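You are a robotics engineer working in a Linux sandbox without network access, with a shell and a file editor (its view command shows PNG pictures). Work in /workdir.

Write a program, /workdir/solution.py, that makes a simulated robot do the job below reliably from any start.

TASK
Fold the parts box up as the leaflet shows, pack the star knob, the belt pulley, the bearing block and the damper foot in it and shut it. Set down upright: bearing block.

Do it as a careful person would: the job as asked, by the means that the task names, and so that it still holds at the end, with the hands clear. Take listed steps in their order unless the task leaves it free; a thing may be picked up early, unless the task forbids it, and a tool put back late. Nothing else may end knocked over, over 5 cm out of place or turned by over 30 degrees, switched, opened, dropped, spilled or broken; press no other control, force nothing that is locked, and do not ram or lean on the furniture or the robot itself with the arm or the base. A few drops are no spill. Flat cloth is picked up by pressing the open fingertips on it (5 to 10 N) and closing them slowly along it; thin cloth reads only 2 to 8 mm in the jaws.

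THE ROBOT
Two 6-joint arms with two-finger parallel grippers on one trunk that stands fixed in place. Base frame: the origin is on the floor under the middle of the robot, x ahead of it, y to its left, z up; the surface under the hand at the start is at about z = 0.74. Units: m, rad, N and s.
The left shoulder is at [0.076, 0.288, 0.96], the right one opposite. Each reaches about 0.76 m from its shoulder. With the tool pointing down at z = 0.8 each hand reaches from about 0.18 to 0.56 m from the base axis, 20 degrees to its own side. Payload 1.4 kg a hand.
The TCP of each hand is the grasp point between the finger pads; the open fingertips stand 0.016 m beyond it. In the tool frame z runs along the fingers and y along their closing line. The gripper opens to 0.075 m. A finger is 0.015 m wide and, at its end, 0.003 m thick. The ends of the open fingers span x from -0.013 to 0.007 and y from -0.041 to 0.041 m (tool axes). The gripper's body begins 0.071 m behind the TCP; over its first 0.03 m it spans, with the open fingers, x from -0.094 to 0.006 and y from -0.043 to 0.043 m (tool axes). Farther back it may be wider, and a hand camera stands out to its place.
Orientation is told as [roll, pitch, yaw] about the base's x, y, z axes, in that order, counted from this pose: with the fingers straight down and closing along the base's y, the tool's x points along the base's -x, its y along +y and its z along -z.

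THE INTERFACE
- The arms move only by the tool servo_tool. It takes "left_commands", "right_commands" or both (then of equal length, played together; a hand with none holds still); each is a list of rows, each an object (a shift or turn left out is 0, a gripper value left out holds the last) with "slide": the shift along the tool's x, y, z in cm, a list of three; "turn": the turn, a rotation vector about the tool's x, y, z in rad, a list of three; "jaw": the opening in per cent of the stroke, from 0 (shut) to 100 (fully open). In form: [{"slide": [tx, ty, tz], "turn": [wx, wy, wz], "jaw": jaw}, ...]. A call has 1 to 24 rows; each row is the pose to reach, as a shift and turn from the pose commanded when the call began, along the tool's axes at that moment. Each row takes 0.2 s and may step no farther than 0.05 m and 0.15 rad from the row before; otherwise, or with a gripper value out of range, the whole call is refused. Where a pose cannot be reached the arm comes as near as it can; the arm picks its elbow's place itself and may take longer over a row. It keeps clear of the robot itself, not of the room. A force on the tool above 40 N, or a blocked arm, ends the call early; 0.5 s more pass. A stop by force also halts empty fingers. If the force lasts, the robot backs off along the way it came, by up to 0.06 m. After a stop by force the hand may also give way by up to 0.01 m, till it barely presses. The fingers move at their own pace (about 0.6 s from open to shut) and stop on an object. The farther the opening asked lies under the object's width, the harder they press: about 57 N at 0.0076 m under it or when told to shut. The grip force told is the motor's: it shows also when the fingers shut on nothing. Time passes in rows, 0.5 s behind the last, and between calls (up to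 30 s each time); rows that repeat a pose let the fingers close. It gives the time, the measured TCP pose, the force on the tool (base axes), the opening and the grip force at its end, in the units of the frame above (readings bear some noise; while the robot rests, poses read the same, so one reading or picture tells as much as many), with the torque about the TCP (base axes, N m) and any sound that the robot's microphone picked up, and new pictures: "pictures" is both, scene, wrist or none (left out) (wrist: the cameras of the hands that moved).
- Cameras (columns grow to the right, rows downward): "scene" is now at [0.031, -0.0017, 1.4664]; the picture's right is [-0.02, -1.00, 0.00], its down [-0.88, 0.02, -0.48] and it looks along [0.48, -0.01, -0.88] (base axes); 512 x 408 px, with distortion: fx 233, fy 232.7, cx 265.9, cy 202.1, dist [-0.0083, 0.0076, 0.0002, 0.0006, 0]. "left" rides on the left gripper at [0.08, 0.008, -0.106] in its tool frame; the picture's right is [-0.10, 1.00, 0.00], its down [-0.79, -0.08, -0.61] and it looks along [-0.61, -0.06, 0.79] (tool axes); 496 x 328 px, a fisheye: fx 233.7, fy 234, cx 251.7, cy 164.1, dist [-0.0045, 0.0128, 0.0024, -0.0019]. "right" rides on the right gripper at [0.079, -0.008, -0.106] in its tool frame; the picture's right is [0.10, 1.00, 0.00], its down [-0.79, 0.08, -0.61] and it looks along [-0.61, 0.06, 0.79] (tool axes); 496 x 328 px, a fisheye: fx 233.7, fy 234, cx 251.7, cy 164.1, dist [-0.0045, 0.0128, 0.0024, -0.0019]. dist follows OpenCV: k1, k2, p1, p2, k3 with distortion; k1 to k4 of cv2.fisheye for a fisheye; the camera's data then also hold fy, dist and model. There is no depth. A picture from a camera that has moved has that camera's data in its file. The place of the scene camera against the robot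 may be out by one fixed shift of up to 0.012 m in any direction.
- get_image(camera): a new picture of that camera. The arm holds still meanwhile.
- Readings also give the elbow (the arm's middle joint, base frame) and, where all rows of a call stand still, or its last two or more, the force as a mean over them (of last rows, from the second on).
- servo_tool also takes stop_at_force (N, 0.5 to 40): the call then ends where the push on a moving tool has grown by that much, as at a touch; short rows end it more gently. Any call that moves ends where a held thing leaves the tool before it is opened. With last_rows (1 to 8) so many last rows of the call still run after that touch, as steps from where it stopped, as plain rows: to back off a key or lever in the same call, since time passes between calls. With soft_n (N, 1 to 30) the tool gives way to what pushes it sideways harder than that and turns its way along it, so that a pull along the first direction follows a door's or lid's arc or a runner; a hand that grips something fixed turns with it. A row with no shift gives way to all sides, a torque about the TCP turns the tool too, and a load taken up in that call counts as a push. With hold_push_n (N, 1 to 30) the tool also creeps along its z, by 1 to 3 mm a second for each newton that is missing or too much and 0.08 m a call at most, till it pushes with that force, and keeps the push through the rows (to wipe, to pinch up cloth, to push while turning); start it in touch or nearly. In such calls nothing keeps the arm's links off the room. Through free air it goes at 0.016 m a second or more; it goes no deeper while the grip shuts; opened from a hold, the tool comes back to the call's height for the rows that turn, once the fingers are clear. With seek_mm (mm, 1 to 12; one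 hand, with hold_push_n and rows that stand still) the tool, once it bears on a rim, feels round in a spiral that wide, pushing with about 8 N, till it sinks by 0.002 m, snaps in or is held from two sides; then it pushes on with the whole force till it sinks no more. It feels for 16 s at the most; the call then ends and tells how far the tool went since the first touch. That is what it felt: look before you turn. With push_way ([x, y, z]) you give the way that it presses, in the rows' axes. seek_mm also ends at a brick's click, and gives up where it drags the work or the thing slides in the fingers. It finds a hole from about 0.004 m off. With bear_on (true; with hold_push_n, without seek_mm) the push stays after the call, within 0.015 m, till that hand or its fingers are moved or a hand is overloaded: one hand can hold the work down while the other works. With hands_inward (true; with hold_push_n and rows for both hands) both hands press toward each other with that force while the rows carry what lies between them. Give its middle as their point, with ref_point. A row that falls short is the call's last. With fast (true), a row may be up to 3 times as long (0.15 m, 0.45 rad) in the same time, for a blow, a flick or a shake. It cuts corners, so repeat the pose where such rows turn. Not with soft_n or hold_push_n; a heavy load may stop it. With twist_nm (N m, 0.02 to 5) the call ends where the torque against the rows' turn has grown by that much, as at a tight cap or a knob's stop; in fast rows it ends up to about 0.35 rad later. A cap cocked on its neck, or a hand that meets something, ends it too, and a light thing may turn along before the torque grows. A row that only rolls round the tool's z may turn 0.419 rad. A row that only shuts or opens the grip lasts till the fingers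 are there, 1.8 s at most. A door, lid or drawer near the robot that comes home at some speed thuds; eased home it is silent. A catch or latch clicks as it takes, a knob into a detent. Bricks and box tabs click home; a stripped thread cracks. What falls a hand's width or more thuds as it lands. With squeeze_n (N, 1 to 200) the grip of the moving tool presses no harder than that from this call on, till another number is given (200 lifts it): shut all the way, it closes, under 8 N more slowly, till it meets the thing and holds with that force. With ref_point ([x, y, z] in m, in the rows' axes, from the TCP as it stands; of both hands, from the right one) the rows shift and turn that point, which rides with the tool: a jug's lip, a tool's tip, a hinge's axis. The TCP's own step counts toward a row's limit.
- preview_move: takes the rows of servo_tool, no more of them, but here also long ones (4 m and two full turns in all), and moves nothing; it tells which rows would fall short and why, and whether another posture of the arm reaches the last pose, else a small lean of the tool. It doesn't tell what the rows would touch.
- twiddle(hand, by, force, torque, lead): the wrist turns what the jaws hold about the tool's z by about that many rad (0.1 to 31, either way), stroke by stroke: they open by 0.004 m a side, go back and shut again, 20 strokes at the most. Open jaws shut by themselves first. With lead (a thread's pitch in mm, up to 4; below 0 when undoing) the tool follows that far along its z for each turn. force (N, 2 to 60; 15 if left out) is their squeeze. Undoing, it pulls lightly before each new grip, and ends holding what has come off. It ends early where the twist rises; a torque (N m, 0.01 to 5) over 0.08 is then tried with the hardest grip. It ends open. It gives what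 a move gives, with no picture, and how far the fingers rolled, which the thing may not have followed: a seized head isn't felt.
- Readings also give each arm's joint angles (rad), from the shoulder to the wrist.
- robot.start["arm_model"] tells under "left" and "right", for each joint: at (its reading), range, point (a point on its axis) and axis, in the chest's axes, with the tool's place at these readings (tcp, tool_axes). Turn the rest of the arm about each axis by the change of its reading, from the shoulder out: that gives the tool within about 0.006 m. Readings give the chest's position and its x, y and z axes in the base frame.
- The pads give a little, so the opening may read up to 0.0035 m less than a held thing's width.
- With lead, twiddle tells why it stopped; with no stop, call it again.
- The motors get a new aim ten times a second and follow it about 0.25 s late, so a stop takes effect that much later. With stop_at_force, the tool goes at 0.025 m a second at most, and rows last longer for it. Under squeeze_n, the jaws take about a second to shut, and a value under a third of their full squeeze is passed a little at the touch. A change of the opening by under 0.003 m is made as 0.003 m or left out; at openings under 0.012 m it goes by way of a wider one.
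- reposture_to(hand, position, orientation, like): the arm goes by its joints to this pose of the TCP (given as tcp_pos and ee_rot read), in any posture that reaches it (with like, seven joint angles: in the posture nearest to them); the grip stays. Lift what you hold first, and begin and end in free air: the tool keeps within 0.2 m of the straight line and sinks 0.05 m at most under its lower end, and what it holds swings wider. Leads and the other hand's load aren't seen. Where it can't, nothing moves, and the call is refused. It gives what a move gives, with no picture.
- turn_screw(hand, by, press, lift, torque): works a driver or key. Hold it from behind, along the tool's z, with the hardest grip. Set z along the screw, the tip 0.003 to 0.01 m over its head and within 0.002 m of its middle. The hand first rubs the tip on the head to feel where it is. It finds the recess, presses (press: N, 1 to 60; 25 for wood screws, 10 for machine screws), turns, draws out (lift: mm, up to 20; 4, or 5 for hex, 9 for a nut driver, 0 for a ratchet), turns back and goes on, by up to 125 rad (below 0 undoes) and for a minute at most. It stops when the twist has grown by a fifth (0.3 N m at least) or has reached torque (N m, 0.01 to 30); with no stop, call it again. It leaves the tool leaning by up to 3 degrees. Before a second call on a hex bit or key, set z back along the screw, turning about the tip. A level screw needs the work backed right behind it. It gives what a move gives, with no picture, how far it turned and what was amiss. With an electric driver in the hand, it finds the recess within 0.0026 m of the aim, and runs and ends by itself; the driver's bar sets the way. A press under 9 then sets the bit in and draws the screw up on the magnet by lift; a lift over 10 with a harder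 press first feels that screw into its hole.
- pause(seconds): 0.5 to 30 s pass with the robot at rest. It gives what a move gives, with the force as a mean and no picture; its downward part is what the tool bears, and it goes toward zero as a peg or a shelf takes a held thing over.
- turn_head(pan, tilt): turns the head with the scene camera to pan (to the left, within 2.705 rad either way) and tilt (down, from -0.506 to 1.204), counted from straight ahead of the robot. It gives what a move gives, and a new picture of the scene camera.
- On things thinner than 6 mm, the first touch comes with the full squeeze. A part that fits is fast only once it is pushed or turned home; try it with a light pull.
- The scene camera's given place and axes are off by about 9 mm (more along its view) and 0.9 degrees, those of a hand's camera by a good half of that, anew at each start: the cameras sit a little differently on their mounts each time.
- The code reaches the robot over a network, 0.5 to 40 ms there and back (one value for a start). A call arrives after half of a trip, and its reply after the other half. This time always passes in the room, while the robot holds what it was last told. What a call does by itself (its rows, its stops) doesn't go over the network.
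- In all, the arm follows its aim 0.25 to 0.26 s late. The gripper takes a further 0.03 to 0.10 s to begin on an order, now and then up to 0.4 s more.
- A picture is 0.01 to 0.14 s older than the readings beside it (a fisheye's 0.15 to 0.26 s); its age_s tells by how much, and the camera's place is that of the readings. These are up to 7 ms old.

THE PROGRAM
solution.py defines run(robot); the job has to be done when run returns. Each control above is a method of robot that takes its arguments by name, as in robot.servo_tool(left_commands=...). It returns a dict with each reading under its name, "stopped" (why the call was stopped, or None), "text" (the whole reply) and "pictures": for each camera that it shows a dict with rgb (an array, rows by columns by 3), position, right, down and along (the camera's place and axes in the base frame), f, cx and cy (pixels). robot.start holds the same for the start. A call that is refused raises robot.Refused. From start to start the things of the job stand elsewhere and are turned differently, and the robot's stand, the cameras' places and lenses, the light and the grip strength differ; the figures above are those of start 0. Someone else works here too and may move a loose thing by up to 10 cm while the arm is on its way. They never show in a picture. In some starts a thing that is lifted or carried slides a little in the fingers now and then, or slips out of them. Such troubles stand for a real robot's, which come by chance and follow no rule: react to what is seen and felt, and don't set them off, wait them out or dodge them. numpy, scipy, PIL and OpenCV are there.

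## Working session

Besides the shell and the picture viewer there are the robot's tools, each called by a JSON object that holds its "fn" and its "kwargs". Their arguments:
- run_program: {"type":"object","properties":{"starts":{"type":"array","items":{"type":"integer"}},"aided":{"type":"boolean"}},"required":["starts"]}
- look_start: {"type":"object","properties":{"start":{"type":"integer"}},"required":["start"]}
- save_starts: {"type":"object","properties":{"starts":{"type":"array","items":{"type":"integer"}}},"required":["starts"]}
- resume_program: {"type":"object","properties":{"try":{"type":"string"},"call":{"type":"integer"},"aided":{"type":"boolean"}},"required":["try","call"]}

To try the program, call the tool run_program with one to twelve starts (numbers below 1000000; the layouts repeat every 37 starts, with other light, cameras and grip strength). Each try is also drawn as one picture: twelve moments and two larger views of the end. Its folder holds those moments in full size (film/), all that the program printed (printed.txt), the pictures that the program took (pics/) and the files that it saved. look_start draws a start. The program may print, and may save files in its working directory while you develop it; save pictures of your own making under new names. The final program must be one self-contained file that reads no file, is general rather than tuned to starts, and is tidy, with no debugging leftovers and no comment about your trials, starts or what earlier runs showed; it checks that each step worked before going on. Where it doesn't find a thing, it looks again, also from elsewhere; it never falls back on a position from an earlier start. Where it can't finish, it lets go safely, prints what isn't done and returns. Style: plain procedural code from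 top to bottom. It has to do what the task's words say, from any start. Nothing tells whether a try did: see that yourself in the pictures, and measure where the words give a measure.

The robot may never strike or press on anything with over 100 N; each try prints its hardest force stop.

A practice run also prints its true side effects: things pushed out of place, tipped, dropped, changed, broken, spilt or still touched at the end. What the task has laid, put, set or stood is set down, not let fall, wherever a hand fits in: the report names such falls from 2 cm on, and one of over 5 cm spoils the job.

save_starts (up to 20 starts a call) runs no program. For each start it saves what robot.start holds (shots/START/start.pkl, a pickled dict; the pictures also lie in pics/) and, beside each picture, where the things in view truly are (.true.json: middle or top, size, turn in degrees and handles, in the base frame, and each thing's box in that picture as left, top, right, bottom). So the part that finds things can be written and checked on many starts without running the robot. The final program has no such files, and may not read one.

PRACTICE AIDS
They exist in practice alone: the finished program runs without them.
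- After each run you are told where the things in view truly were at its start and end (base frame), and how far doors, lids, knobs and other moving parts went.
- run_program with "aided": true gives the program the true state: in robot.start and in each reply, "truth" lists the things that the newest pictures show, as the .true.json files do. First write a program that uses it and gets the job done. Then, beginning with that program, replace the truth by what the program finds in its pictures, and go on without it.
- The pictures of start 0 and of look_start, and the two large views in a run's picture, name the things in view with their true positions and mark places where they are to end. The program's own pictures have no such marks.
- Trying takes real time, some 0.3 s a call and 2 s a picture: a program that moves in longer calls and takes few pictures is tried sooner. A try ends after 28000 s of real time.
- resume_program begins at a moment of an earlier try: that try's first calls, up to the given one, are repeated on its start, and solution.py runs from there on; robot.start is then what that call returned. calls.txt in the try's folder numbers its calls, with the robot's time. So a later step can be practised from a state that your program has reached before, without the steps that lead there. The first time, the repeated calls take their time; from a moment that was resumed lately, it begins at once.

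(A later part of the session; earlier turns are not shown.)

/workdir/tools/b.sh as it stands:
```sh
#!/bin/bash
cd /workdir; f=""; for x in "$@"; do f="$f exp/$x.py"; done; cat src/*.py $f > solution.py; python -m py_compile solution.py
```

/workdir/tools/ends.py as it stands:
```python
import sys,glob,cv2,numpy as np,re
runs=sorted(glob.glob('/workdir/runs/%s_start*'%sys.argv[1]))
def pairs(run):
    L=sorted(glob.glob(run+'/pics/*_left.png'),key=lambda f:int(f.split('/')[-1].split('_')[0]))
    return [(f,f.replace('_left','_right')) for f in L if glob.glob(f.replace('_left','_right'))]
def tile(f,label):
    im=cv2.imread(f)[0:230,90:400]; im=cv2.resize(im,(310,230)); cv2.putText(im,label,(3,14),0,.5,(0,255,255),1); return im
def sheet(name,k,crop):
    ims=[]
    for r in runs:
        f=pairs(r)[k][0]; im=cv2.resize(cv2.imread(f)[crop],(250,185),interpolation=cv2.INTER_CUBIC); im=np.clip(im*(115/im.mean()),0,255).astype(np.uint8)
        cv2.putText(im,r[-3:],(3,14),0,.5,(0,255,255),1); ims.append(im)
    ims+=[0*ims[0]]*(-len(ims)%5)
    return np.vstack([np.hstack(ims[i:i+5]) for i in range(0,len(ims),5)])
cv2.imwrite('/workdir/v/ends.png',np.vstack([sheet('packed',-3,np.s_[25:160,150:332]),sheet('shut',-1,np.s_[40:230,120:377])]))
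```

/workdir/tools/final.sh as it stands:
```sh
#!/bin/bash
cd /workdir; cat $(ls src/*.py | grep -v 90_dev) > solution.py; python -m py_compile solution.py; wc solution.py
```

{"fn": "run_program", "kwargs": {"starts": [191,192,193,194,195,196,197,198,199]}}

```text
start 191: the program ran to its end; ended at 1003 s after 395 calls; force stops 0; side effects: none; picture: runs/151_start191/film.png
truly, at the start (base frame, m): parts box middle [0.48, 0.197, 0.741], turned -96.0 degrees; star knob middle [0.492, -0.014, 0.756], turned -95.0 degrees; parts box inside top [0.481, 0.197, 0.743], turned -96.0 degrees; belt pulley middle [0.486, -0.086, 0.755], turned -95.0 degrees; bearing block middle [0.589, -0.023, 0.758], turned -5.0 degrees; damper foot middle [0.583, -0.094, 0.756], turned -95.0 degrees; parts box right front ear middle [0.374, 0.099, 0.741], turned to -0.0 degrees (shut 90.0, open 0.0); parts box inner wall middle [0.338, 0.211, 0.741], turned to 0.0 degrees (shut 90.0, open 0.0); parts box wall top middle [0.362, 0.209, 0.741], turned to -0.0 degrees (shut 90.0, open 0.0); parts box front wall middle [0.387, 0.206, 0.741], turned to -0.0 degrees (shut 90.0, open 0.0); parts box right side middle [0.468, 0.089, 0.741], turned to 0.0 degrees (shut 90.0, open 0.0); parts box left front ear middle [0.396, 0.314, 0.741], turned to -0.0 degrees (shut 90.0, open 0.0); order tray middle [0.539, -0.054, 0.747], turned -95.0 degrees; blue t-shirt middle [0.488, -0.299, 0.777], its own corners (two of the hem, then the upper outer ends) [[0.464, -0.328, 0.745], [0.475, -0.269, 0.745], [0.458, -0.21, 0.745], [0.534, -0.345, 0.745]], the middle of its top edge [0.502, -0.272, 0.804], 19% lying open; shirt basket middle [0.48, -0.29, 0.77], turned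 -90.0 degrees; parts box left side middle [0.491, 0.304, 0.741], turned to 0.0 degrees (shut 90.0, open 0.0)
truly, at the end (base frame, m): parts box middle [0.274, -0.002, 0.741], turned -16.0 degrees; star knob middle [0.321, 0.011, 0.755], turned -40.0 degrees; parts box inside top [0.274, 0.0, 0.743], turned -16.0 degrees; belt pulley middle [0.244, 0.037, 0.754], turned 38.0 degrees; bearing block middle [0.305, -0.036, 0.757], turned 73.0 degrees; damper foot middle [0.225, -0.009, 0.755], turned -22.0 degrees; parts box lid flap middle [0.323, 0.165, 0.888], turned to 53.9 degrees (shut 90.0, open 0.0); parts box left lid wing middle [0.226, 0.153, 0.825], turned to 63.9 degrees (shut 90.0, open 0.0); folded blue t-shirt middle [0.455, 0.645, 0.771], turned -89.0 degrees; folded blue t-shirt middle [0.465, 0.65, 0.75], turned -91.0 degrees; parts box lid middle [0.315, 0.138, 0.815], turned to 36.3 degrees (shut 90.0, open 0.0); blue t-shirt middle [0.488, -0.299, 0.777], its own corners (two of the hem, then the upper outer ends) [[0.464, -0.328, 0.745], [0.475, -0.269, 0.745], [0.458, -0.21, 0.745], [0.534, -0.345, 0.745]], the middle of its top edge [0.502, -0.272, 0.804], 19% lying open; shirt basket middle [0.48, -0.29, 0.77], turned -90.0 degrees; parts box right lid wing middle [0.397, 0.102, 0.825], turned to 65.2 degrees (shut 90.0, open 0.0); parts box left back ear middle [0.234, 0.082, 0.763], turned to 87.7 degrees (shut 90.0, open 0.0); parts box back wall middle [0.3, 0.086, 0.75], turned to 22.5 degrees (shut 90.0, open 0.0)
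truly, parts that move: parts box right front ear turns from 90 (shut) to 0 (open) degrees: -0 at the start, -30.4 to 147.2 on the way, 89.5 at the end; parts box inner wall turns from 90 (shut) to 0 (open) degrees: 0 at the start, 0 to 108.3 on the way, 90.1 at the end; parts box wall top turns from 90 (shut) to 0 (open) degrees: -0 at the start, -0 to 97.4 on the way, 88.9 at the end; parts box front wall turns from 90 (shut) to 0 (open) degrees: -0 at the start, -0 to 90.8 on the way, 89.3 at the end; parts box right side turns from 90 (shut) to 0 (open) degrees: 0 at the start, 0 to 147.2 on the way, 89.6 at the end; parts box left front ear turns from 90 (shut) to 0 (open) degrees: -0 at the start, -28.6 to 143.8 on the way, 89.6 at the end; parts box left side turns from 90 (shut) to 0 (open) degrees: 0 at the start, 0 to 146.7 on the way, 89.9 at the end; parts box left back ear turns from 90 (shut) to 0 (open) degrees: 0 at the start, -28.6 to 149.7 on the way, 87.7 at the end
Stopped, as the box was not recognised. Not done: shutting.

start 192: the program ran to its end; ended at 864 s after 367 calls; force stops 0; side effects: none; picture: runs/151_start192/film.png
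truly, at the start (base frame, m): parts box middle [0.404, 0.179, 0.741], turned -92.0 degrees; star knob middle [0.298, -0.075, 0.756], turned -74.0 degrees; parts box inside top [0.405, 0.179, 0.743], turned -92.0 degrees; belt pulley middle [0.318, -0.144, 0.755], turned -74.0 degrees; bearing block middle [0.392, -0.048, 0.758], turned 16.0 degrees; damper foot middle [0.412, -0.117, 0.756], turned -74.0 degrees; order tray middle [0.356, -0.096, 0.747], turned -74.0 degrees; parts box right front ear middle [0.305, 0.074, 0.741], turned to -0.0 degrees (shut 90.0, open 0.0); parts box inner wall middle [0.261, 0.183, 0.741], turned to 0.0 degrees (shut 90.0, open 0.0); parts box wall top middle [0.286, 0.183, 0.741], turned to -0.0 degrees (shut 90.0, open 0.0); parts box front wall middle [0.31, 0.182, 0.741], turned to -0.0 degrees (shut 90.0, open 0.0); blue t-shirt middle [0.388, -0.349, 0.777], its own corners (two of the hem, then the upper outer ends) [[0.364, -0.378, 0.745], [0.375, -0.319, 0.745], [0.358, -0.26, 0.745], [0.434, -0.395, 0.745]], the middle of its top edge [0.402, -0.322, 0.804], 19% lying open; shirt basket middle [0.38, -0.34, 0.77], turned -90.0 degrees; parts box right side middle [0.4, 0.071, 0.741], turned to 0.0 degrees (shut 90.0, open 0.0); parts box left front ear middle [0.312, 0.29, 0.741], turned to -0.0 degrees (shut 90.0, open 0.0); parts box right back ear middle [0.493, 0.068, 0.741], turned to 0.0 degrees (shut 90.0, open 0.0)
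truly, at the end (base frame, m): parts box inside top [0.378, 0.106, 0.743], turned -84.0 degrees; folded blue t-shirt middle [0.355, 0.595, 0.771], turned -89.0 degrees; blue t-shirt middle [0.388, -0.349, 0.777], its own corners (two of the hem, then the upper outer ends) [[0.364, -0.378, 0.745], [0.375, -0.319, 0.745], [0.358, -0.26, 0.745], [0.434, -0.395, 0.745]], the middle of its top edge [0.402, -0.322, 0.804], 19% lying open; shirt basket middle [0.38, -0.34, 0.77], turned -90.0 degrees; folded blue t-shirt middle [0.365, 0.599, 0.75], turned -91.0 degrees; parts box left side middle [0.368, 0.192, 0.763], turned to 90.3 degrees (shut 90.0, open 0.0); parts box left lid wing middle [0.371, 0.189, 0.765], turned to 87.6 degrees (shut 90.0, open 0.0); parts box wall top middle [0.308, 0.099, 0.785], turned to 89.1 degrees (shut 90.0, open 0.0); parts box front wall middle [0.305, 0.099, 0.763], turned to 89.3 degrees (shut 90.0, open 0.0); parts box lid middle [0.381, 0.107, 0.781], turned to 92.5 degrees (shut 90.0, open 0.0)
truly, parts that move: parts box right front ear turns from 90 (shut) to 0 (open) degrees: -0 at the start, -36.5 to 144.9 on the way, 89.5 at the end; parts box inner wall turns from 90 (shut) to 0 (open) degrees: 0 at the start, 0 to 109.2 on the way, 88.7 at the end; parts box wall top turns from 90 (shut) to 0 (open) degrees: -0 at the start, -0 to 97.9 on the way, 89.1 at the end; parts box front wall turns from 90 (shut) to 0 (open) degrees: -0 at the start, -0 to 90.8 on the way, 89.3 at the end; parts box right side turns from 90 (shut) to 0 (open) degrees: 0 at the start, 0 to 148.6 on the way, 89.9 at the end; parts box left front ear turns from 90 (shut) to 0 (open) degrees: -0 at the start, -39.5 to 142.7 on the way, 89.6 at the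 end; parts box right back ear turns from 90 (shut) to 0 (open) degrees: 0 at the start, -36.5 to 144.3 on the way, 89.8 at the end; parts box left side turns from 90 (shut) to 0 (open) degrees: 0 at the start, 0 to 149.4 on the way, 90.3 at the end
The box is folded, packed and shut.

start 193: the program ran to its end; ended at 906 s after 381 calls; force stops 0; side effects: none; picture: runs/151_start193/film.png
truly, at the start (base frame, m): parts box middle [0.399, 0.154, 0.741], turned -111.0 degrees; star knob middle [0.327, -0.042, 0.756], turned -101.0 degrees; parts box inside top [0.401, 0.153, 0.743], turned -111.0 degrees; belt pulley middle [0.313, -0.113, 0.755], turned -101.0 degrees; bearing block middle [0.423, -0.06, 0.758], turned -11.0 degrees; damper foot middle [0.41, -0.131, 0.756], turned -101.0 degrees; parts box right front ear middle [0.271, 0.088, 0.741], turned to -0.0 degrees (shut 90.0, open 0.0); parts box front wall middle [0.312, 0.187, 0.741], turned to -0.0 degrees (shut 90.0, open 0.0); order tray middle [0.369, -0.087, 0.747], turned -101.0 degrees; parts box wall top middle [0.289, 0.196, 0.741], turned to -0.0 degrees (shut 90.0, open 0.0); parts box right side middle [0.36, 0.053, 0.741], turned to 0.0 degrees (shut 90.0, open 0.0); parts box inner wall middle [0.266, 0.205, 0.741], turned to 0.0 degrees (shut 90.0, open 0.0); parts box right back ear middle [0.446, 0.02, 0.741], turned to 0.0 degrees (shut 90.0, open 0.0); parts box left front ear middle [0.349, 0.289, 0.741], turned to -0.0 degrees (shut 90.0, open 0.0); parts box back wall middle [0.486, 0.12, 0.741], turned to -0.0 degrees (shut 90.0, open 0.0); parts box left side middle [0.438, 0.254, 0.741], turned to 0.0 degrees (shut 90.0, open 0.0)
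truly, at the end (base frame, m): parts box inside top [0.387, 0.109, 0.743], turned -86.0 degrees; folded blue t-shirt middle [0.355, 0.595, 0.771], turned -89.0 degrees; blue t-shirt middle [0.388, -0.349, 0.777], its own corners (two of the hem, then the upper outer ends) [[0.364, -0.378, 0.745], [0.375, -0.319, 0.745], [0.358, -0.26, 0.745], [0.434, -0.395, 0.745]], the middle of its top edge [0.402, -0.322, 0.804], 19% lying open; shirt basket middle [0.38, -0.34, 0.77], turned -90.0 degrees; folded blue t-shirt middle [0.365, 0.6, 0.75], turned -91.0 degrees; parts box left side middle [0.379, 0.195, 0.763], turned to 90.1 degrees (shut 90.0, open 0.0); parts box left lid wing middle [0.382, 0.192, 0.765], turned to 87.5 degrees (shut 90.0, open 0.0); parts box wall top middle [0.317, 0.104, 0.785], turned to 89.3 degrees (shut 90.0, open 0.0); parts box front wall middle [0.314, 0.103, 0.763], turned to 89.3 degrees (shut 90.0, open 0.0); parts box lid middle [0.391, 0.109, 0.781], turned to 92.6 degrees (shut 90.0, open 0.0); box leaflet middle [0.641, 0.56, 0.873], turned -94.0 degrees
truly, parts that move: parts box right front ear turns from 90 (shut) to 0 (open) degrees: -0 at the start, -24.3 to 149.1 on the way, 89.5 at the end; parts box front wall turns from 90 (shut) to 0 (open) degrees: -0 at the start, -0 to 90.9 on the way, 89.3 at the end; parts box wall top turns from 90 (shut) to 0 (open) degrees: -0 at the start, -0 to 97.8 on the way, 89.3 at the end; parts box right side turns from 90 (shut) to 0 (open) degrees: 0 at the start, 0 to 144.7 on the way, 89.8 at the end; parts box inner wall turns from 90 (shut) to 0 (open) degrees: 0 at the start, 0 to 104.8 on the way, 89.7 at the end; parts box right back ear turns from 90 (shut) to 0 (open) degrees: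 0 at the start, -24.2 to 144.9 on the way, 89.7 at the end; parts box left front ear turns from 90 (shut) to 0 (open) degrees: -0 at the start, -26.5 to 145 on the way, 89.5 at the end; parts box back wall turns from 90 (shut) to 0 (open) degrees: -0 at the start, -0.8 to 90.6 on the way, 90.3 at the end
The box is folded, packed and shut.

start 194: the program ran to its end; ended at 920 s after 390 calls; force stops 0; side effects: none; picture: runs/151_start194/film.png
truly, at the start (base frame, m): parts box middle [0.455, 0.271, 0.741], turned -22.0 degrees; star knob middle [0.38, 0.009, 0.756], turned -89.0 degrees; parts box inside top [0.456, 0.273, 0.743], turned -22.0 degrees; belt pulley middle [0.382, -0.063, 0.755], turned -89.0 degrees; bearing block middle [0.478, 0.012, 0.758], turned 1.0 degrees; damper foot middle [0.48, -0.06, 0.756], turned -89.0 degrees; blue t-shirt middle [0.488, -0.299, 0.777], its own corners (two of the hem, then the upper outer ends) [[0.464, -0.328, 0.745], [0.475, -0.269, 0.745], [0.458, -0.21, 0.745], [0.534, -0.345, 0.745]], the middle of its top edge [0.502, -0.272, 0.804], 19% lying open; parts box left front ear middle [0.319, 0.224, 0.741], turned to -0.0 degrees (shut 90.0, open 0.0); shirt basket middle [0.48, -0.29, 0.77], turned -90.0 degrees; parts box inner wall middle [0.401, 0.139, 0.741], turned to 0.0 degrees (shut 90.0, open 0.0); parts box wall top middle [0.411, 0.162, 0.741], turned to -0.0 degrees (shut 90.0, open 0.0); parts box front wall middle [0.42, 0.185, 0.741], turned to -0.0 degrees (shut 90.0, open 0.0); parts box left side middle [0.355, 0.312, 0.741], turned to 0.0 degrees (shut 90.0, open 0.0); parts box right front ear middle [0.519, 0.142, 0.741], turned to -0.0 degrees (shut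 90.0, open 0.0); parts box left back ear middle [0.39, 0.398, 0.741], turned to 0.0 degrees (shut 90.0, open 0.0); order tray middle [0.431, -0.025, 0.747], turned -89.0 degrees
truly, at the end (base frame, m): parts box inside top [0.398, 0.151, 0.743], turned -88.0 degrees; folded blue t-shirt middle [0.455, 0.645, 0.771], turned -89.0 degrees; parts box left side middle [0.394, 0.237, 0.763], turned to 90.1 degrees (shut 90.0, open 0.0); parts box left lid wing middle [0.396, 0.233, 0.766], turned to 87.5 degrees (shut 90.0, open 0.0); folded blue t-shirt middle [0.465, 0.65, 0.75], turned -91.0 degrees; blue t-shirt middle [0.488, -0.299, 0.777], its own corners (two of the hem, then the upper outer ends) [[0.464, -0.328, 0.745], [0.475, -0.269, 0.745], [0.458, -0.21, 0.745], [0.534, -0.345, 0.745]], the middle of its top edge [0.502, -0.272, 0.804], 19% lying open; parts box wall top middle [0.328, 0.149, 0.785], turned to 88.6 degrees (shut 90.0, open 0.0); shirt basket middle [0.48, -0.29, 0.77], turned -90.0 degrees; parts box front wall middle [0.324, 0.149, 0.763], turned to 89.3 degrees (shut 90.0, open 0.0); parts box lid flap middle [0.335, 0.149, 0.763], turned to 88.9 degrees (shut 90.0, open 0.0); parts box lid middle [0.401, 0.151, 0.782], turned to 91.4 degrees (shut 90.0, open 0.0); parts box back wall middle [0.468, 0.153, 0.763], turned to 90.4 degrees (shut 90.0, open 0.0)
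truly, parts that move: parts box left front ear turns from 90 (shut) to 0 (open) degrees: -0 at the start, -28.7 to 142.2 on the way, 89.5 at the end; parts box inner wall turns from 90 (shut) to 0 (open) degrees: 0 at the start, 0 to 108.5 on the way, 90.5 at the end; parts box wall top turns from 90 (shut) to 0 (open) degrees: -0 at the start, -0 to 97.7 on the way, 88.6 at the end; parts box front wall turns from 90 (shut) to 0 (open) degrees: -0 at the start, -0 to 90.8 on the way, 89.3 at the end; parts box left side turns from 90 (shut) to 0 (open) degrees: 0 at the start, 0 to 146.8 on the way, 90.1 at the end; parts box right front ear turns from 90 (shut) to 0 (open) degrees: -0 at the start, -27.9 to 150.9 on the way, 89.5 at the end; parts box left back ear turns from 90 (shut) to 0 (open) degrees: 0 at the start, -28.7 to 152 on the way, 89.8 at the end; parts box left lid wing turns from 90 (shut) to 0 (open) degrees: 0 at the start, 0 to 111.2 on the way, 87.5 at the end
The box is folded, packed and shut.

start 195: the program ran to its end; ended at 986 s after 406 calls; force stops 0; side effects: none; picture: runs/151_start195/film.png
truly, at the start (base frame, m): parts box middle [0.412, 0.248, 0.741], turned 26.0 degrees; star knob middle [0.496, -0.042, 0.756], turned 98.0 degrees; parts box inside top [0.412, 0.249, 0.743], turned 26.0 degrees; belt pulley middle [0.485, 0.029, 0.755], turned 98.0 degrees; bearing block middle [0.399, -0.056, 0.758], turned -172.0 degrees; damper foot middle [0.388, 0.015, 0.756], turned 98.0 degrees; parts box left side middle [0.315, 0.2, 0.741], turned to 0.0 degrees (shut 90.0, open 0.0); parts box front wall middle [0.454, 0.164, 0.741], turned to -0.0 degrees (shut 90.0, open 0.0); parts box left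 front ear middle [0.358, 0.115, 0.741], turned to -0.0 degrees (shut 90.0, open 0.0); parts box wall top middle [0.465, 0.142, 0.741], turned to -0.0 degrees (shut 90.0, open 0.0); parts box inner wall middle [0.476, 0.12, 0.741], turned to 0.0 degrees (shut 90.0, open 0.0); parts box left back ear middle [0.275, 0.283, 0.741], turned to 0.0 degrees (shut 90.0, open 0.0); parts box back wall middle [0.371, 0.332, 0.741], turned to -0.0 degrees (shut 90.0, open 0.0); parts box right side middle [0.509, 0.296, 0.741], turned to 0.0 degrees (shut 90.0, open 0.0); parts box right front ear middle [0.551, 0.21, 0.741], turned to -0.0 degrees (shut 90.0, open 0.0); parts box right back ear middle [0.468, 0.379, 0.741], turned to 0.0 degrees (shut 90.0, open 0.0)
truly, at the end (base frame, m): parts box inside top [0.384, 0.175, 0.743], turned -87.0 degrees; folded blue t-shirt middle [0.355, 0.695, 0.771], turned -89.0 degrees; parts box left side middle [0.378, 0.261, 0.763], turned to 90.1 degrees (shut 90.0, open 0.0); parts box left lid wing middle [0.381, 0.257, 0.765], turned to 87.5 degrees (shut 90.0, open 0.0); blue t-shirt middle [0.388, -0.249, 0.777], its own corners (two of the hem, then the upper outer ends) [[0.364, -0.278, 0.745], [0.375, -0.219, 0.745], [0.358, -0.16, 0.745], [0.434, -0.295, 0.745]], the middle of its top edge [0.402, -0.222, 0.804], 19% lying open; folded blue t-shirt middle [0.365, 0.699, 0.75], turned -91.0 degrees; shirt basket middle [0.38, -0.24, 0.77], turned -90.0 degrees; parts box wall top middle [0.314, 0.171, 0.785], turned to 88.7 degrees (shut 90.0, open 0.0); parts box front wall middle [0.31, 0.171, 0.763], turned to 89.3 degrees (shut 90.0, open 0.0); parts box lid middle [0.387, 0.175, 0.782], turned to 92.0 degrees (shut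 90.0, open 0.0); parts box back wall middle [0.454, 0.178, 0.763], turned to 90.4 degrees (shut 90.0, open 0.0)
truly, parts that move: parts box left side turns from 90 (shut) to 0 (open) degrees: 0 at the start, 0 to 146.5 on the way, 90.1 at the end; parts box front wall turns from 90 (shut) to 0 (open) degrees: -0 at the start, -0 to 90.8 on the way, 89.3 at the end; parts box left front ear turns from 90 (shut) to 0 (open) degrees: -0 at the start, -27.9 to 137.7 on the way, 89.5 at the end; parts box wall top turns from 90 (shut) to 0 (open) degrees: -0 at the start, -0 to 98.1 on the way, 88.7 at the end; parts box inner wall turns from 90 (shut) to 0 (open) degrees: 0 at the start, 0 to 108.4 on the way, 89.1 at the end; parts box left back ear turns from 90 (shut) to 0 (open) degrees: 0 at the start, -27.9 to 150.2 on the way, 89.8 at the end; parts box back wall turns from 90 (shut) to 0 (open) degrees: -0 at the start, -0.8 to 90.6 on the way, 90.4 at the end; parts box right side turns from 90 (shut) to 0 (open) degrees: 0 at the start, 0 to 149.7 on the way, 89.8 at the end
The box is folded, packed and shut.

start 196: the program ran to its end; ended at 906 s after 383 calls; force stops 0; side effects: none; picture: runs/151_start196/film.png
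truly, at the start (base frame, m): parts box middle [0.45, 0.212, 0.741], turned -106.0 degrees; star knob middle [0.415, -0.001, 0.756], turned -112.0 degrees; parts box inside top [0.452, 0.212, 0.743], turned -106.0 degrees; belt pulley middle [0.388, -0.068, 0.755], turned -112.0 degrees; bearing block middle [0.506, -0.038, 0.758], turned -22.0 degrees; damper foot middle [0.479, -0.104, 0.756], turned -112.0 degrees; parts box front wall middle [0.36, 0.238, 0.741], turned to -0.0 degrees (shut 90.0, open 0.0); parts box wall top middle [0.337, 0.245, 0.741], turned to -0.0 degrees (shut 90.0, open 0.0); parts box right front ear middle [0.329, 0.134, 0.741], turned to -0.0 degrees (shut 90.0, open 0.0); parts box inner wall middle [0.313, 0.251, 0.741], turned to 0.0 degrees (shut 90.0, open 0.0); parts box right side middle [0.42, 0.108, 0.741], turned to 0.0 degrees (shut 90.0, open 0.0); parts box left front ear middle [0.388, 0.342, 0.741], turned to -0.0 degrees (shut 90.0, open 0.0); blue t-shirt middle [0.438, -0.299, 0.777], its own corners (two of the hem, then the upper outer ends) [[0.414, -0.328, 0.745], [0.425, -0.269, 0.745], [0.408, -0.21, 0.745], [0.484, -0.345, 0.745]], the middle of its top edge [0.452, -0.272, 0.804], 19% lying open; parts box left side middle [0.48, 0.316, 0.741], turned to 0.0 degrees (shut 90.0, open 0.0); parts box back wall middle [0.54, 0.186, 0.741], turned to -0.0 degrees (shut 90.0, open 0.0); shirt basket middle [0.43, -0.29, 0.77], turned -90.0 degrees
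truly, at the end (base frame, m): parts box inside top [0.398, 0.153, 0.743], turned -88.0 degrees; folded blue t-shirt middle [0.405, 0.645, 0.771], turned -89.0 degrees; folded blue t-shirt middle [0.415, 0.649, 0.75], turned -91.0 degrees; blue t-shirt middle [0.438, -0.299, 0.777], its own corners (two of the hem, then the upper outer ends) [[0.414, -0.328, 0.745], [0.425, -0.269, 0.745], [0.408, -0.21, 0.745], [0.484, -0.345, 0.745]], the middle of its top edge [0.452, -0.272, 0.804], 19% lying open; parts box left side middle [0.393, 0.239, 0.763], turned to 90.2 degrees (shut 90.0, open 0.0); parts box left lid wing middle [0.396, 0.235, 0.765], turned to 87.5 degrees (shut 90.0, open 0.0); shirt basket middle [0.43, -0.29, 0.77], turned -90.0 degrees; parts box wall top middle [0.328, 0.151, 0.785], turned to 89.4 degrees (shut 90.0, open 0.0); parts box front wall middle [0.324, 0.15, 0.763], turned to 89.3 degrees (shut 90.0, open 0.0); parts box lid middle [0.401, 0.153, 0.781], turned to 92.4 degrees (shut 90.0, open 0.0); parts box back wall middle [0.468, 0.155, 0.763], turned to 90.4 degrees (shut 90.0, open 0.0)
truly, parts that move: parts box front wall turns from 90 (shut) to 0 (open) degrees: -0 at the start, -0 to 90.7 on the way, 89.3 at the end; parts box wall top turns from 90 (shut) to 0 (open) degrees: -0 at the start, -0 to 97.1 on the way, 89.4 at the end; parts box right front ear turns from 90 (shut) to 0 (open) degrees: -0 at the start, -27.9 to 149.5 on the way, 89.6 at the end; parts box inner wall turns from 90 (shut) to 0 (open) degrees: 0 at the start, 0 to 103.3 on the way, 89.7 at the end; parts box right side turns from 90 (shut) to 0 (open) degrees: 0 at the start, 0 to 146.3 on the way, 90.3 at the end; parts box left front ear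 turns from 90 (shut) to 0 (open) degrees: -0 at the start, -37.2 to 143.7 on the way, 89.5 at the end; parts box left side turns from 90 (shut) to 0 (open) degrees: 0 at the start, 0 to 148.7 on the way, 90.2 at the end; parts box back wall turns from 90 (shut) to 0 (open) degrees: -0 at the start, -0.8 to 90.6 on the way, 90.4 at the end
The box is folded, packed and shut.

start 197: the program ran to its end; ended at 892 s after 379 calls; force stops 0; side effects: none; picture: runs/151_start197/film.png
truly, at the start (base frame, m): parts box middle [0.401, 0.052, 0.741], turned -96.0 degrees; star knob middle [0.515, -0.158, 0.756], turned -102.0 degrees; parts box inside top [0.403, 0.051, 0.743], turned -96.0 degrees; belt pulley middle [0.5, -0.228, 0.755], turned -102.0 degrees; bearing block middle [0.611, -0.178, 0.758], turned -12.0 degrees; damper foot middle [0.596, -0.249, 0.756], turned -102.0 degrees; parts box wall top middle [0.284, 0.065, 0.741], turned to -0.0 degrees (shut 90.0, open 0.0); parts box inner wall middle [0.26, 0.068, 0.741], turned to -0.0 degrees (shut 90.0, open 0.0); parts box front wall middle [0.309, 0.062, 0.741], turned to -0.0 degrees (shut 90.0, open 0.0); parts box right front ear middle [0.295, -0.045, 0.741], turned to -0.0 degrees (shut 90.0, open 0.0); parts box left front ear middle [0.319, 0.17, 0.741], turned to -0.0 degrees (shut 90.0, open 0.0); parts box right side middle [0.389, -0.056, 0.741], turned to 0.0 degrees (shut 90.0, open 0.0); parts box left side middle [0.413, 0.159, 0.741], turned to 0.0 degrees (shut 90.0, open 0.0); blue t-shirt middle [0.488, -0.449, 0.777], its own corners (two of the hem, then the upper outer ends) [[0.464, -0.478, 0.745], [0.475, -0.419, 0.745], [0.458, -0.36, 0.745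], [0.534, -0.495, 0.745]], the middle of its top edge [0.502, -0.422, 0.804], 19% lying open; shirt basket middle [0.48, -0.44, 0.77], turned -90.0 degrees; parts box back wall middle [0.494, 0.041, 0.741], turned to -0.0 degrees (shut 90.0, open 0.0)
truly, at the end (base frame, m): parts box inside top [0.386, 0.076, 0.743], turned -88.0 degrees; folded blue t-shirt middle [0.455, 0.495, 0.771], turned -89.0 degrees; blue t-shirt middle [0.488, -0.449, 0.777], its own corners (two of the hem, then the upper outer ends) [[0.464, -0.478, 0.745], [0.475, -0.419, 0.745], [0.458, -0.36, 0.745], [0.534, -0.495, 0.745]], the middle of its top edge [0.502, -0.422, 0.804], 19% lying open; shirt basket middle [0.48, -0.44, 0.77], turned -90.0 degrees; folded blue t-shirt middle [0.465, 0.499, 0.75], turned -91.0 degrees; parts box left side middle [0.381, 0.162, 0.763], turned to 89.7 degrees (shut 90.0, open 0.0); parts box left lid wing middle [0.384, 0.158, 0.766], turned to 87.5 degrees (shut 90.0, open 0.0); parts box wall top middle [0.316, 0.073, 0.785], turned to 89.1 degrees (shut 90.0, open 0.0)
truly, parts that move: parts box wall top turns from 90 (shut) to 0 (open) degrees: -0 at the start, -0 to 97.3 on the way, 89.1 at the end; parts box inner wall turns from 90 (shut) to 0 (open) degrees: -0 at the start, -0 to 109.6 on the way, 89.9 at the end; parts box front wall turns from 90 (shut) to 0 (open) degrees: -0 at the start, -0 to 90.8 on the way, 89.3 at the end; parts box right front ear turns from 90 (shut) to 0 (open) degrees: -0 at the start, -26.8 to 148.4 on the way, 89.5 at the end; parts box left front ear turns from 90 (shut) to 0 (open) degrees: -0 at the start, -30.1 to 143.1 on the way, 89.5 at the end; parts box right side turns from 90 (shut) to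 0 (open) degrees: 0 at the start, 0 to 145.7 on the way, 89.6 at the end; parts box left side turns from 90 (shut) to 0 (open) degrees: 0 at the start, 0 to 147.1 on the way, 89.7 at the end; parts box back wall turns from 90 (shut) to 0 (open) degrees: -0 at the start, -0.9 to 90.6 on the way, 90.4 at the end
The box is folded, packed and shut.

start 198: the program ran to its end; ended at 888 s after 375 calls; force stops 0; side effects: none; picture: runs/151_start198/film.png
truly, at the start (base frame, m): parts box middle [0.42, 0.145, 0.741], turned -125.0 degrees; star knob middle [0.428, -0.105, 0.756], turned 175.0 degrees; parts box inside top [0.421, 0.144, 0.743], turned -125.0 degrees; belt pulley middle [0.356, -0.099, 0.755], turned 175.0 degrees; bearing block middle [0.42, -0.203, 0.758], turned -95.0 degrees; damper foot middle [0.348, -0.197, 0.756], turned 175.0 degrees; parts box right front ear middle [0.279, 0.112, 0.741], turned to -0.0 degrees (shut 90.0, open 0.0); parts box right side middle [0.357, 0.057, 0.741], turned to 0.0 degrees (shut 90.0, open 0.0); order tray middle [0.388, -0.152, 0.747], turned 175.0 degrees; parts box front wall middle [0.344, 0.199, 0.741], turned to -0.0 degrees (shut 90.0, open 0.0); parts box wall top middle [0.324, 0.214, 0.741], turned to -0.0 degrees (shut 90.0, open 0.0); parts box inner wall middle [0.304, 0.228, 0.741], turned to 0.0 degrees (shut 90.0, open 0.0); parts box right back ear middle [0.433, 0.003, 0.741], turned to 0.0 degrees (shut 90.0, open 0.0); parts box back wall middle [0.496, 0.091, 0.741], turned to -0.0 degrees (shut 90.0, open 0.0); blue t-shirt middle [0.438, -0.399, 0.777], its own corners (two of the hem, then the upper outer ends) [[0.414, -0.428, 0.745], [0.425, -0.369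, 0.745], [0.408, -0.31, 0.745], [0.484, -0.445, 0.745]], the middle of its top edge [0.452, -0.372, 0.804], 19% lying open; parts box left front ear middle [0.405, 0.288, 0.741], turned to -0.0 degrees (shut 90.0, open 0.0)
truly, at the end (base frame, m): parts box inside top [0.39, 0.077, 0.743], turned -88.0 degrees; folded blue t-shirt middle [0.405, 0.545, 0.771], turned -89.0 degrees; blue t-shirt middle [0.438, -0.399, 0.777], its own corners (two of the hem, then the upper outer ends) [[0.414, -0.428, 0.745], [0.425, -0.369, 0.745], [0.408, -0.31, 0.745], [0.484, -0.445, 0.745]], the middle of its top edge [0.452, -0.372, 0.804], 19% lying open; folded blue t-shirt middle [0.415, 0.549, 0.75], turned -91.0 degrees; shirt basket middle [0.43, -0.39, 0.77], turned -90.0 degrees; parts box left side middle [0.385, 0.163, 0.763], turned to 90.4 degrees (shut 90.0, open 0.0); parts box left lid wing middle [0.388, 0.159, 0.765], turned to 87.6 degrees (shut 90.0, open 0.0); order tray middle [0.392, -0.15, 0.747], turned 174.0 degrees; parts box wall top middle [0.32, 0.074, 0.785], turned to 89.0 degrees (shut 90.0, open 0.0)
truly, parts that move: parts box right front ear turns from 90 (shut) to 0 (open) degrees: -0 at the start, -26.8 to 150.3 on the way, 89.5 at the end; parts box right side turns from 90 (shut) to 0 (open) degrees: 0 at the start, 0 to 145.7 on the way, 89.7 at the end; parts box front wall turns from 90 (shut) to 0 (open) degrees: -0 at the start, -0 to 90.8 on the way, 89.3 at the end; parts box wall top turns from 90 (shut) to 0 (open) degrees: -0 at the start, -0 to 97.2 on the way, 89 at the end; parts box inner wall turns from 90 (shut) to 0 (open) degrees: 0 at the start, 0 to 106.1 on the way, 90.1 at the end; parts box right back ear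 turns from 90 (shut) to 0 (open) degrees: 0 at the start, -26.8 to 147.1 on the way, 89.8 at the end; parts box back wall turns from 90 (shut) to 0 (open) degrees: -0 at the start, -0.8 to 90.6 on the way, 90.4 at the end; parts box left front ear turns from 90 (shut) to 0 (open) degrees: -0 at the start, -27.1 to 141.9 on the way, 89.6 at the end
The box is folded, packed and shut.

start 199: the program ran to its end; ended at 1068 s after 437 calls; force stops 1, the hardest at 40 N; side effects: none; picture: runs/151_start199/film.png
truly, at the start (base frame, m): parts box middle [0.453, 0.13, 0.741], turned 33.0 degrees; star knob middle [0.326, -0.096, 0.756], turned -95.0 degrees; parts box inside top [0.452, 0.131, 0.743], turned 33.0 degrees; belt pulley middle [0.32, -0.168, 0.755], turned -95.0 degrees; bearing block middle [0.424, -0.105, 0.758], turned -5.0 degrees; damper foot middle [0.418, -0.177, 0.756], turned -95.0 degrees; parts box left side middle [0.362, 0.071, 0.741], turned to 0.0 degrees (shut 90.0, open 0.0); order tray middle [0.373, -0.137, 0.747], turned -95.0 degrees; parts box left back ear middle [0.312, 0.149, 0.741], turned to 0.0 degrees (shut 90.0, open 0.0); parts box left front ear middle [0.414, -0.009, 0.741], turned to -0.0 degrees (shut 90.0, open 0.0); parts box back wall middle [0.402, 0.208, 0.741], turned to -0.0 degrees (shut 90.0, open 0.0); parts box left lid wing middle [0.27, 0.231, 0.741], turned to 0.0 degrees (shut 90.0, open 0.0); parts box front wall middle [0.503, 0.051, 0.741], turned to -0.0 degrees (shut 90.0, open 0.0); parts box lid middle [0.354, 0.282, 0.741], turned to 0.0 degrees (shut 90.0, open 0.0); parts box wall top middle [0.517, 0.03, 0.741], turned to -0.0 degrees (shut 90.0, open 0.0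); parts box inner wall middle [0.53, 0.01, 0.741], turned to 0.0 degrees (shut 90.0, open 0.0)
truly, at the end (base frame, m): parts box inside top [0.39, 0.08, 0.743], turned -86.0 degrees; folded blue t-shirt middle [0.405, 0.545, 0.771], turned -89.0 degrees; blue t-shirt middle [0.438, -0.399, 0.777], its own corners (two of the hem, then the upper outer ends) [[0.414, -0.428, 0.745], [0.425, -0.369, 0.745], [0.408, -0.31, 0.745], [0.484, -0.445, 0.745]], the middle of its top edge [0.452, -0.372, 0.804], 19% lying open; folded blue t-shirt middle [0.415, 0.549, 0.75], turned -91.0 degrees; shirt basket middle [0.43, -0.39, 0.77], turned -90.0 degrees; parts box left side middle [0.382, 0.166, 0.763], turned to 90.6 degrees (shut 90.0, open 0.0); parts box left lid wing middle [0.386, 0.163, 0.765], turned to 87.6 degrees (shut 90.0, open 0.0); order tray middle [0.373, -0.139, 0.747], turned -94.0 degrees; parts box wall top middle [0.32, 0.076, 0.785], turned to 89.3 degrees (shut 90.0, open 0.0)
truly, parts that move: parts box left side turns from 90 (shut) to 0 (open) degrees: 0 at the start, 0 to 146.6 on the way, 90.6 at the end; parts box left back ear turns from 90 (shut) to 0 (open) degrees: 0 at the start, -27.9 to 149 on the way, 89.5 at the end; parts box left front ear turns from 90 (shut) to 0 (open) degrees: -0 at the start, -28 to 143.1 on the way, 89.6 at the end; parts box back wall turns from 90 (shut) to 0 (open) degrees: -0 at the start, -0.9 to 90.6 on the way, 90 at the end; parts box left lid wing turns from 90 (shut) to 0 (open) degrees: 0 at the start, -0.8 to 110.7 on the way, 87.6 at the end; parts box front wall turns from 90 (shut) to 0 (open) degrees: -0 at the start, -0 to 90.7 on the way, 89.3 at the end; parts box lid turns from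 90 (shut) to 0 (open) degrees: 0 at the start, -0.1 to 92.9 on the way, 92.9 at the end; parts box wall top turns from 90 (shut) to 0 (open) degrees: -0 at the start, -0 to 91 on the way, 89.3 at the end
lid creases: the side wall has slid in the fingers
The box is folded, packed and shut.
```

```bash
cd /workdir
python tools/ends.py 151; python - <<'E'
import glob,cv2,numpy as np
fs=sorted(glob.glob('/workdir/runs/151_start191/pics/*.png'),key=lambda f:(int(f.split('/')[-1].split('_')[0]),f))
print([f.split('/')[-1][:-4] for f in fs[-62:]])
E
tail -75 runs/151_start191/calls.txt | awk '{printf "%s:%s:%s ", $1,$2,substr($4,1,3)}'
```

```text
['130_right', '143_left', '143_right', '156_left', '156_right', '173_left', '173_right', '193_left', '193_right', '210_left', '210_right', '226_left', '226_right', '275_left', '275_right', '277_left', '277_right', '279_scene', '282_right', '285_right', '288_right', '294_right', '303_right', '306_right', '309_right', '312_right', '319_right', '327_right', '331_left', '334_left', '337_left', '344_left', '352_left', '355_left', '358_left', '361_left', '368_left', '376_left', '378_left', '378_right', '380_left', '380_right', '391_left', '391_right', '393_left', '393_right', '424_left', '424_right', '426_left', '426_right', '429_left', '429_right', '431_left', '431_right', '433_left', '433_right', '435_left', '435_right', '437_left', '437_right', '439_left', '439_right']
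321:761.8:ser 322:762.8:ser 323:765.5:ser 324:766.3:ser 325:767.6:ser 326:769.2:ser 327:770.7:ser 328:772.3:ser 329:773.0:ser 330:774.0:ser 331:779.0:ser 332:779.9:ser 333:782.1:ser 334:783.1:ser 335:787.1:ser 336:790.6:ser 337:791.6:ser 338:792.9:ser 339:795.1:ser 340:796.4:ser 341:798.0:ser 342:798.9:ser 343:802.9:ser 344:803.8:ser 345:806.0:ser 346:807.0:ser 347:814.3:ser 348:815.0:ser 349:817.4:ser 350:819.5:ser 351:820.8:ser 352:821.6:ser 353:825.8:ser 354:826.5:ser 355:827.8:ser 356:830.2:ser 357:833.0:ser 358:836.6:ser 359:837.4:ser 360:839.9:ser 361:842.2:ser 362:844.3:ser 363:847.4:ser 364:849.5:ser 365:852.6:ser 366:853.4:ser 367:856.5:ser 368:858.2:ser 369:859.7:ser 370:864.3:ser 371:868.0:ser 372:869.6:ser 373:876.1:pau 374:878.1:ser 375:880.6:ser 376:881.6:ser 377:883.8:ser 378:884.7:ser 379:916.9:ser 380:917.8:ser 381:920.0:ser 382:921.0:ser 383:923.2:ser 384:924.1:ser 385:956.2:ser 386:957.2:ser 387:959.4:ser 388:960.4:ser 389:962.6:ser 390:963.5:ser 391:994.8:ser 392:996.7:ser 393:997.5:rep 394:998.2:rep 395:1002.6:ser 
```

View /workdir/v/ends.png

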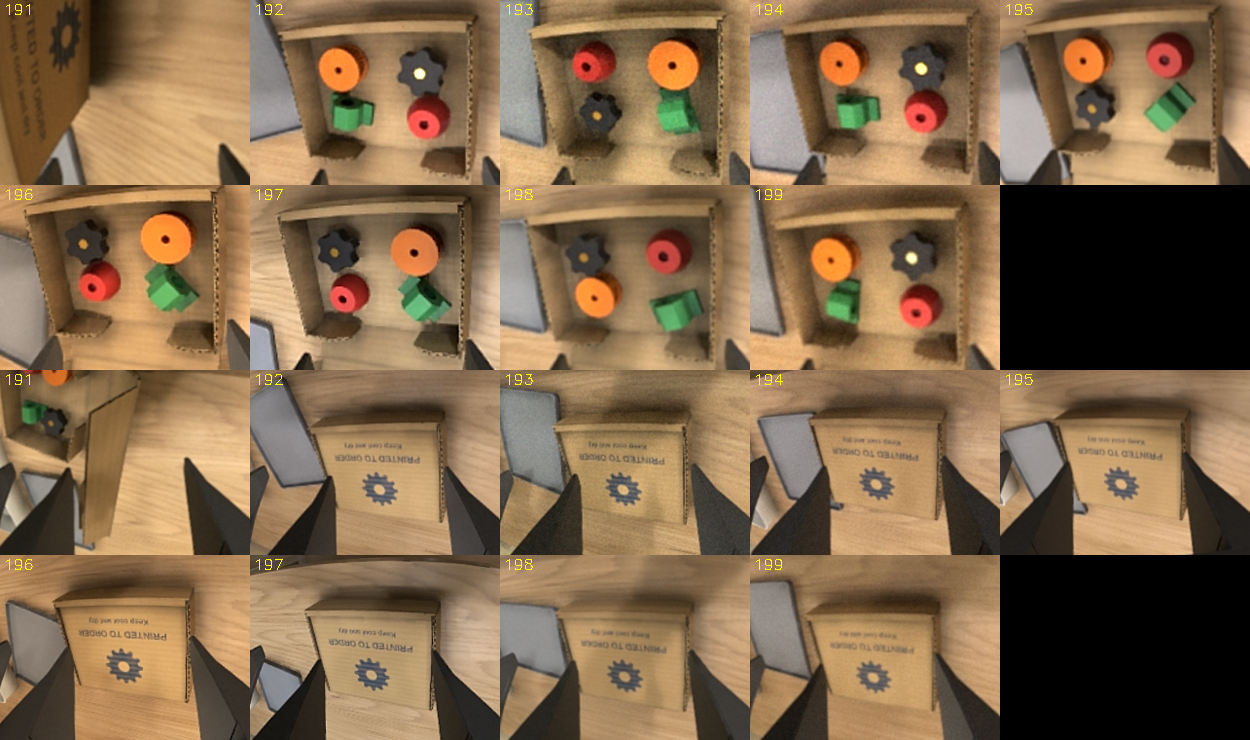

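```bash
cd /workdir && tools/b.sh r0 r1; cat tools/t.sh; cat exp/s9.py
```

```text
#!/bin/bash
cd /workdir; echo "== $1"; awk -v a=$2 -v b=$3 '$1>=a && $1<=b' runs/$1/trace.txt | grep -v "anchor\|snap\|^right\|^left" | sed 's/  */ /g' | cut -c1-${4:-170}
def run(robot):
    def job():
        resume(robot,('131_start142',344),('130_start140',340),('130_start138',363),('124_start112',354),('124_start115',350),('130_start134',370),('131_start145',359))
        for h in SIDE: rest_at(h,read_joints(h)); anchor(h)
        S['sights']=['creases','front']; shut_box(); park(*SIDE)
    guarded(job)
```

{"fn": "run_program", "kwargs": {"starts": [191], "aided": true}}

```text
start 191: the program ran to its end; ended at 1147 s after 470 calls; force stops 0; side effects: none; picture: runs/152_start191/film.png
truly, at the start (base frame, m): parts box middle [0.48, 0.197, 0.741], turned -96.0 degrees; star knob middle [0.492, -0.014, 0.756], turned -95.0 degrees; parts box inside top [0.481, 0.197, 0.743], turned -96.0 degrees; belt pulley middle [0.486, -0.086, 0.755], turned -95.0 degrees; bearing block middle [0.589, -0.023, 0.758], turned -5.0 degrees; damper foot middle [0.583, -0.094, 0.756], turned -95.0 degrees; parts box right front ear middle [0.374, 0.099, 0.741], turned to -0.0 degrees (shut 90.0, open 0.0); parts box inner wall middle [0.338, 0.211, 0.741], turned to 0.0 degrees (shut 90.0, open 0.0); parts box wall top middle [0.362, 0.209, 0.741], turned to -0.0 degrees (shut 90.0, open 0.0); parts box front wall middle [0.387, 0.206, 0.741], turned to -0.0 degrees (shut 90.0, open 0.0); parts box right side middle [0.468, 0.089, 0.741], turned to 0.0 degrees (shut 90.0, open 0.0); parts box left front ear middle [0.396, 0.314, 0.741], turned to -0.0 degrees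 (shut 90.0, open 0.0); order tray middle [0.539, -0.054, 0.747], turned -95.0 degrees; blue t-shirt middle [0.488, -0.299, 0.777], its own corners (two of the hem, then the upper outer ends) [[0.464, -0.328, 0.745], [0.475, -0.269, 0.745], [0.458, -0.21, 0.745], [0.534, -0.345, 0.745]], the middle of its top edge [0.502, -0.272, 0.804], 19% lying open; shirt basket middle [0.48, -0.29, 0.77], turned -90.0 degrees; parts box left side middle [0.491, 0.304, 0.741], turned to 0.0 degrees (shut 90.0, open 0.0)
truly, at the end (base frame, m): parts box middle [0.391, 0.12, 0.741], turned -90.0 degrees; star knob middle [0.422, 0.164, 0.755], turned -21.0 degrees; parts box inside top [0.393, 0.12, 0.743], turned -90.0 degrees; belt pulley middle [0.421, 0.081, 0.754], turned -126.0 degrees; bearing block middle [0.366, 0.083, 0.757], turned -2.0 degrees; damper foot middle [0.369, 0.165, 0.755], turned -95.0 degrees; folded blue t-shirt middle [0.455, 0.645, 0.771], turned -89.0 degrees; folded blue t-shirt middle [0.465, 0.65, 0.75], turned -91.0 degrees; parts box left side middle [0.392, 0.206, 0.763], turned to 90.0 degrees (shut 90.0, open 0.0); blue t-shirt middle [0.488, -0.299, 0.777], its own corners (two of the hem, then the upper outer ends) [[0.464, -0.328, 0.745], [0.475, -0.269, 0.745], [0.458, -0.21, 0.745], [0.534, -0.345, 0.745]], the middle of its top edge [0.502, -0.272, 0.804], 19% lying open; shirt basket middle [0.48, -0.29, 0.77], turned -90.0 degrees; parts box wall top middle [0.323, 0.12, 0.785], turned to 86.9 degrees (shut 90.0, open 0.0); parts box front wall middle [0.319, 0.12, 0.763], turned to 89.3 degrees (shut 90.0, open 0.0); parts box left back ear middle [0.461, 0.182, 0.763], turned to 87.1 degrees (shut 90.0, open 0.0); parts box left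 lid wing middle [0.541, 0.21, 0.812], turned to 59.3 degrees (shut 90.0, open 0.0)
truly, parts that move: parts box right front ear turns from 90 (shut) to 0 (open) degrees: -0 at the start, -29.9 to 146.5 on the way, 89.5 at the end; parts box inner wall turns from 90 (shut) to 0 (open) degrees: 0 at the start, 0 to 103.5 on the way, 92.1 at the end; parts box wall top turns from 90 (shut) to 0 (open) degrees: -0 at the start, -0 to 97.4 on the way, 86.9 at the end; parts box front wall turns from 90 (shut) to 0 (open) degrees: -0 at the start, -0 to 90.8 on the way, 89.3 at the end; parts box right side turns from 90 (shut) to 0 (open) degrees: 0 at the start, 0 to 147.1 on the way, 89.9 at the end; parts box left front ear turns from 90 (shut) to 0 (open) degrees: -0 at the start, -27.9 to 144 on the way, 89.6 at the end; parts box left side turns from 90 (shut) to 0 (open) degrees: 0 at the start, 0 to 146.2 on the way, 90 at the end; parts box left back ear turns from 90 (shut) to 0 (open) degrees: 0 at the start, -27.9 to 148.5 on the way, 87.1 at the end
miss r 0; drag [12 -2  0]; miss r 7; err [-5.6  5.   1.5] edge 252 taken 24
61:; 72:RS13; 83:RS18 LS12; 93:LS86 LBE-12 LFE-12; 103:RS86 RBE-13 RFE-13; 114:RS77 RFE86; 125:LS78 LFE84; 140:RS86 LS86 FW22; 161:LFE90 FW89 IW88 WT91; 176:LBE87; 191:RBE84; 238:LS92 BW34 LID24 LW61 RW60 FL54 d[12  5 -1]; 263:bea r36 [-3 -4] ; 286:dam r28 [-2 -1] ; 311:bel r36 [-1 -1] ; 333:sta l28 [ 0 -2] ; 337:; 349:; 381:BW10 LID36 RW65 d[  2 -52  22]; 387:; 399:; 414:glance0.24; 432:; 447:glance0.21; 465:FL49; Stopped, as shut lid did not come about. Not done: shutting.
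```

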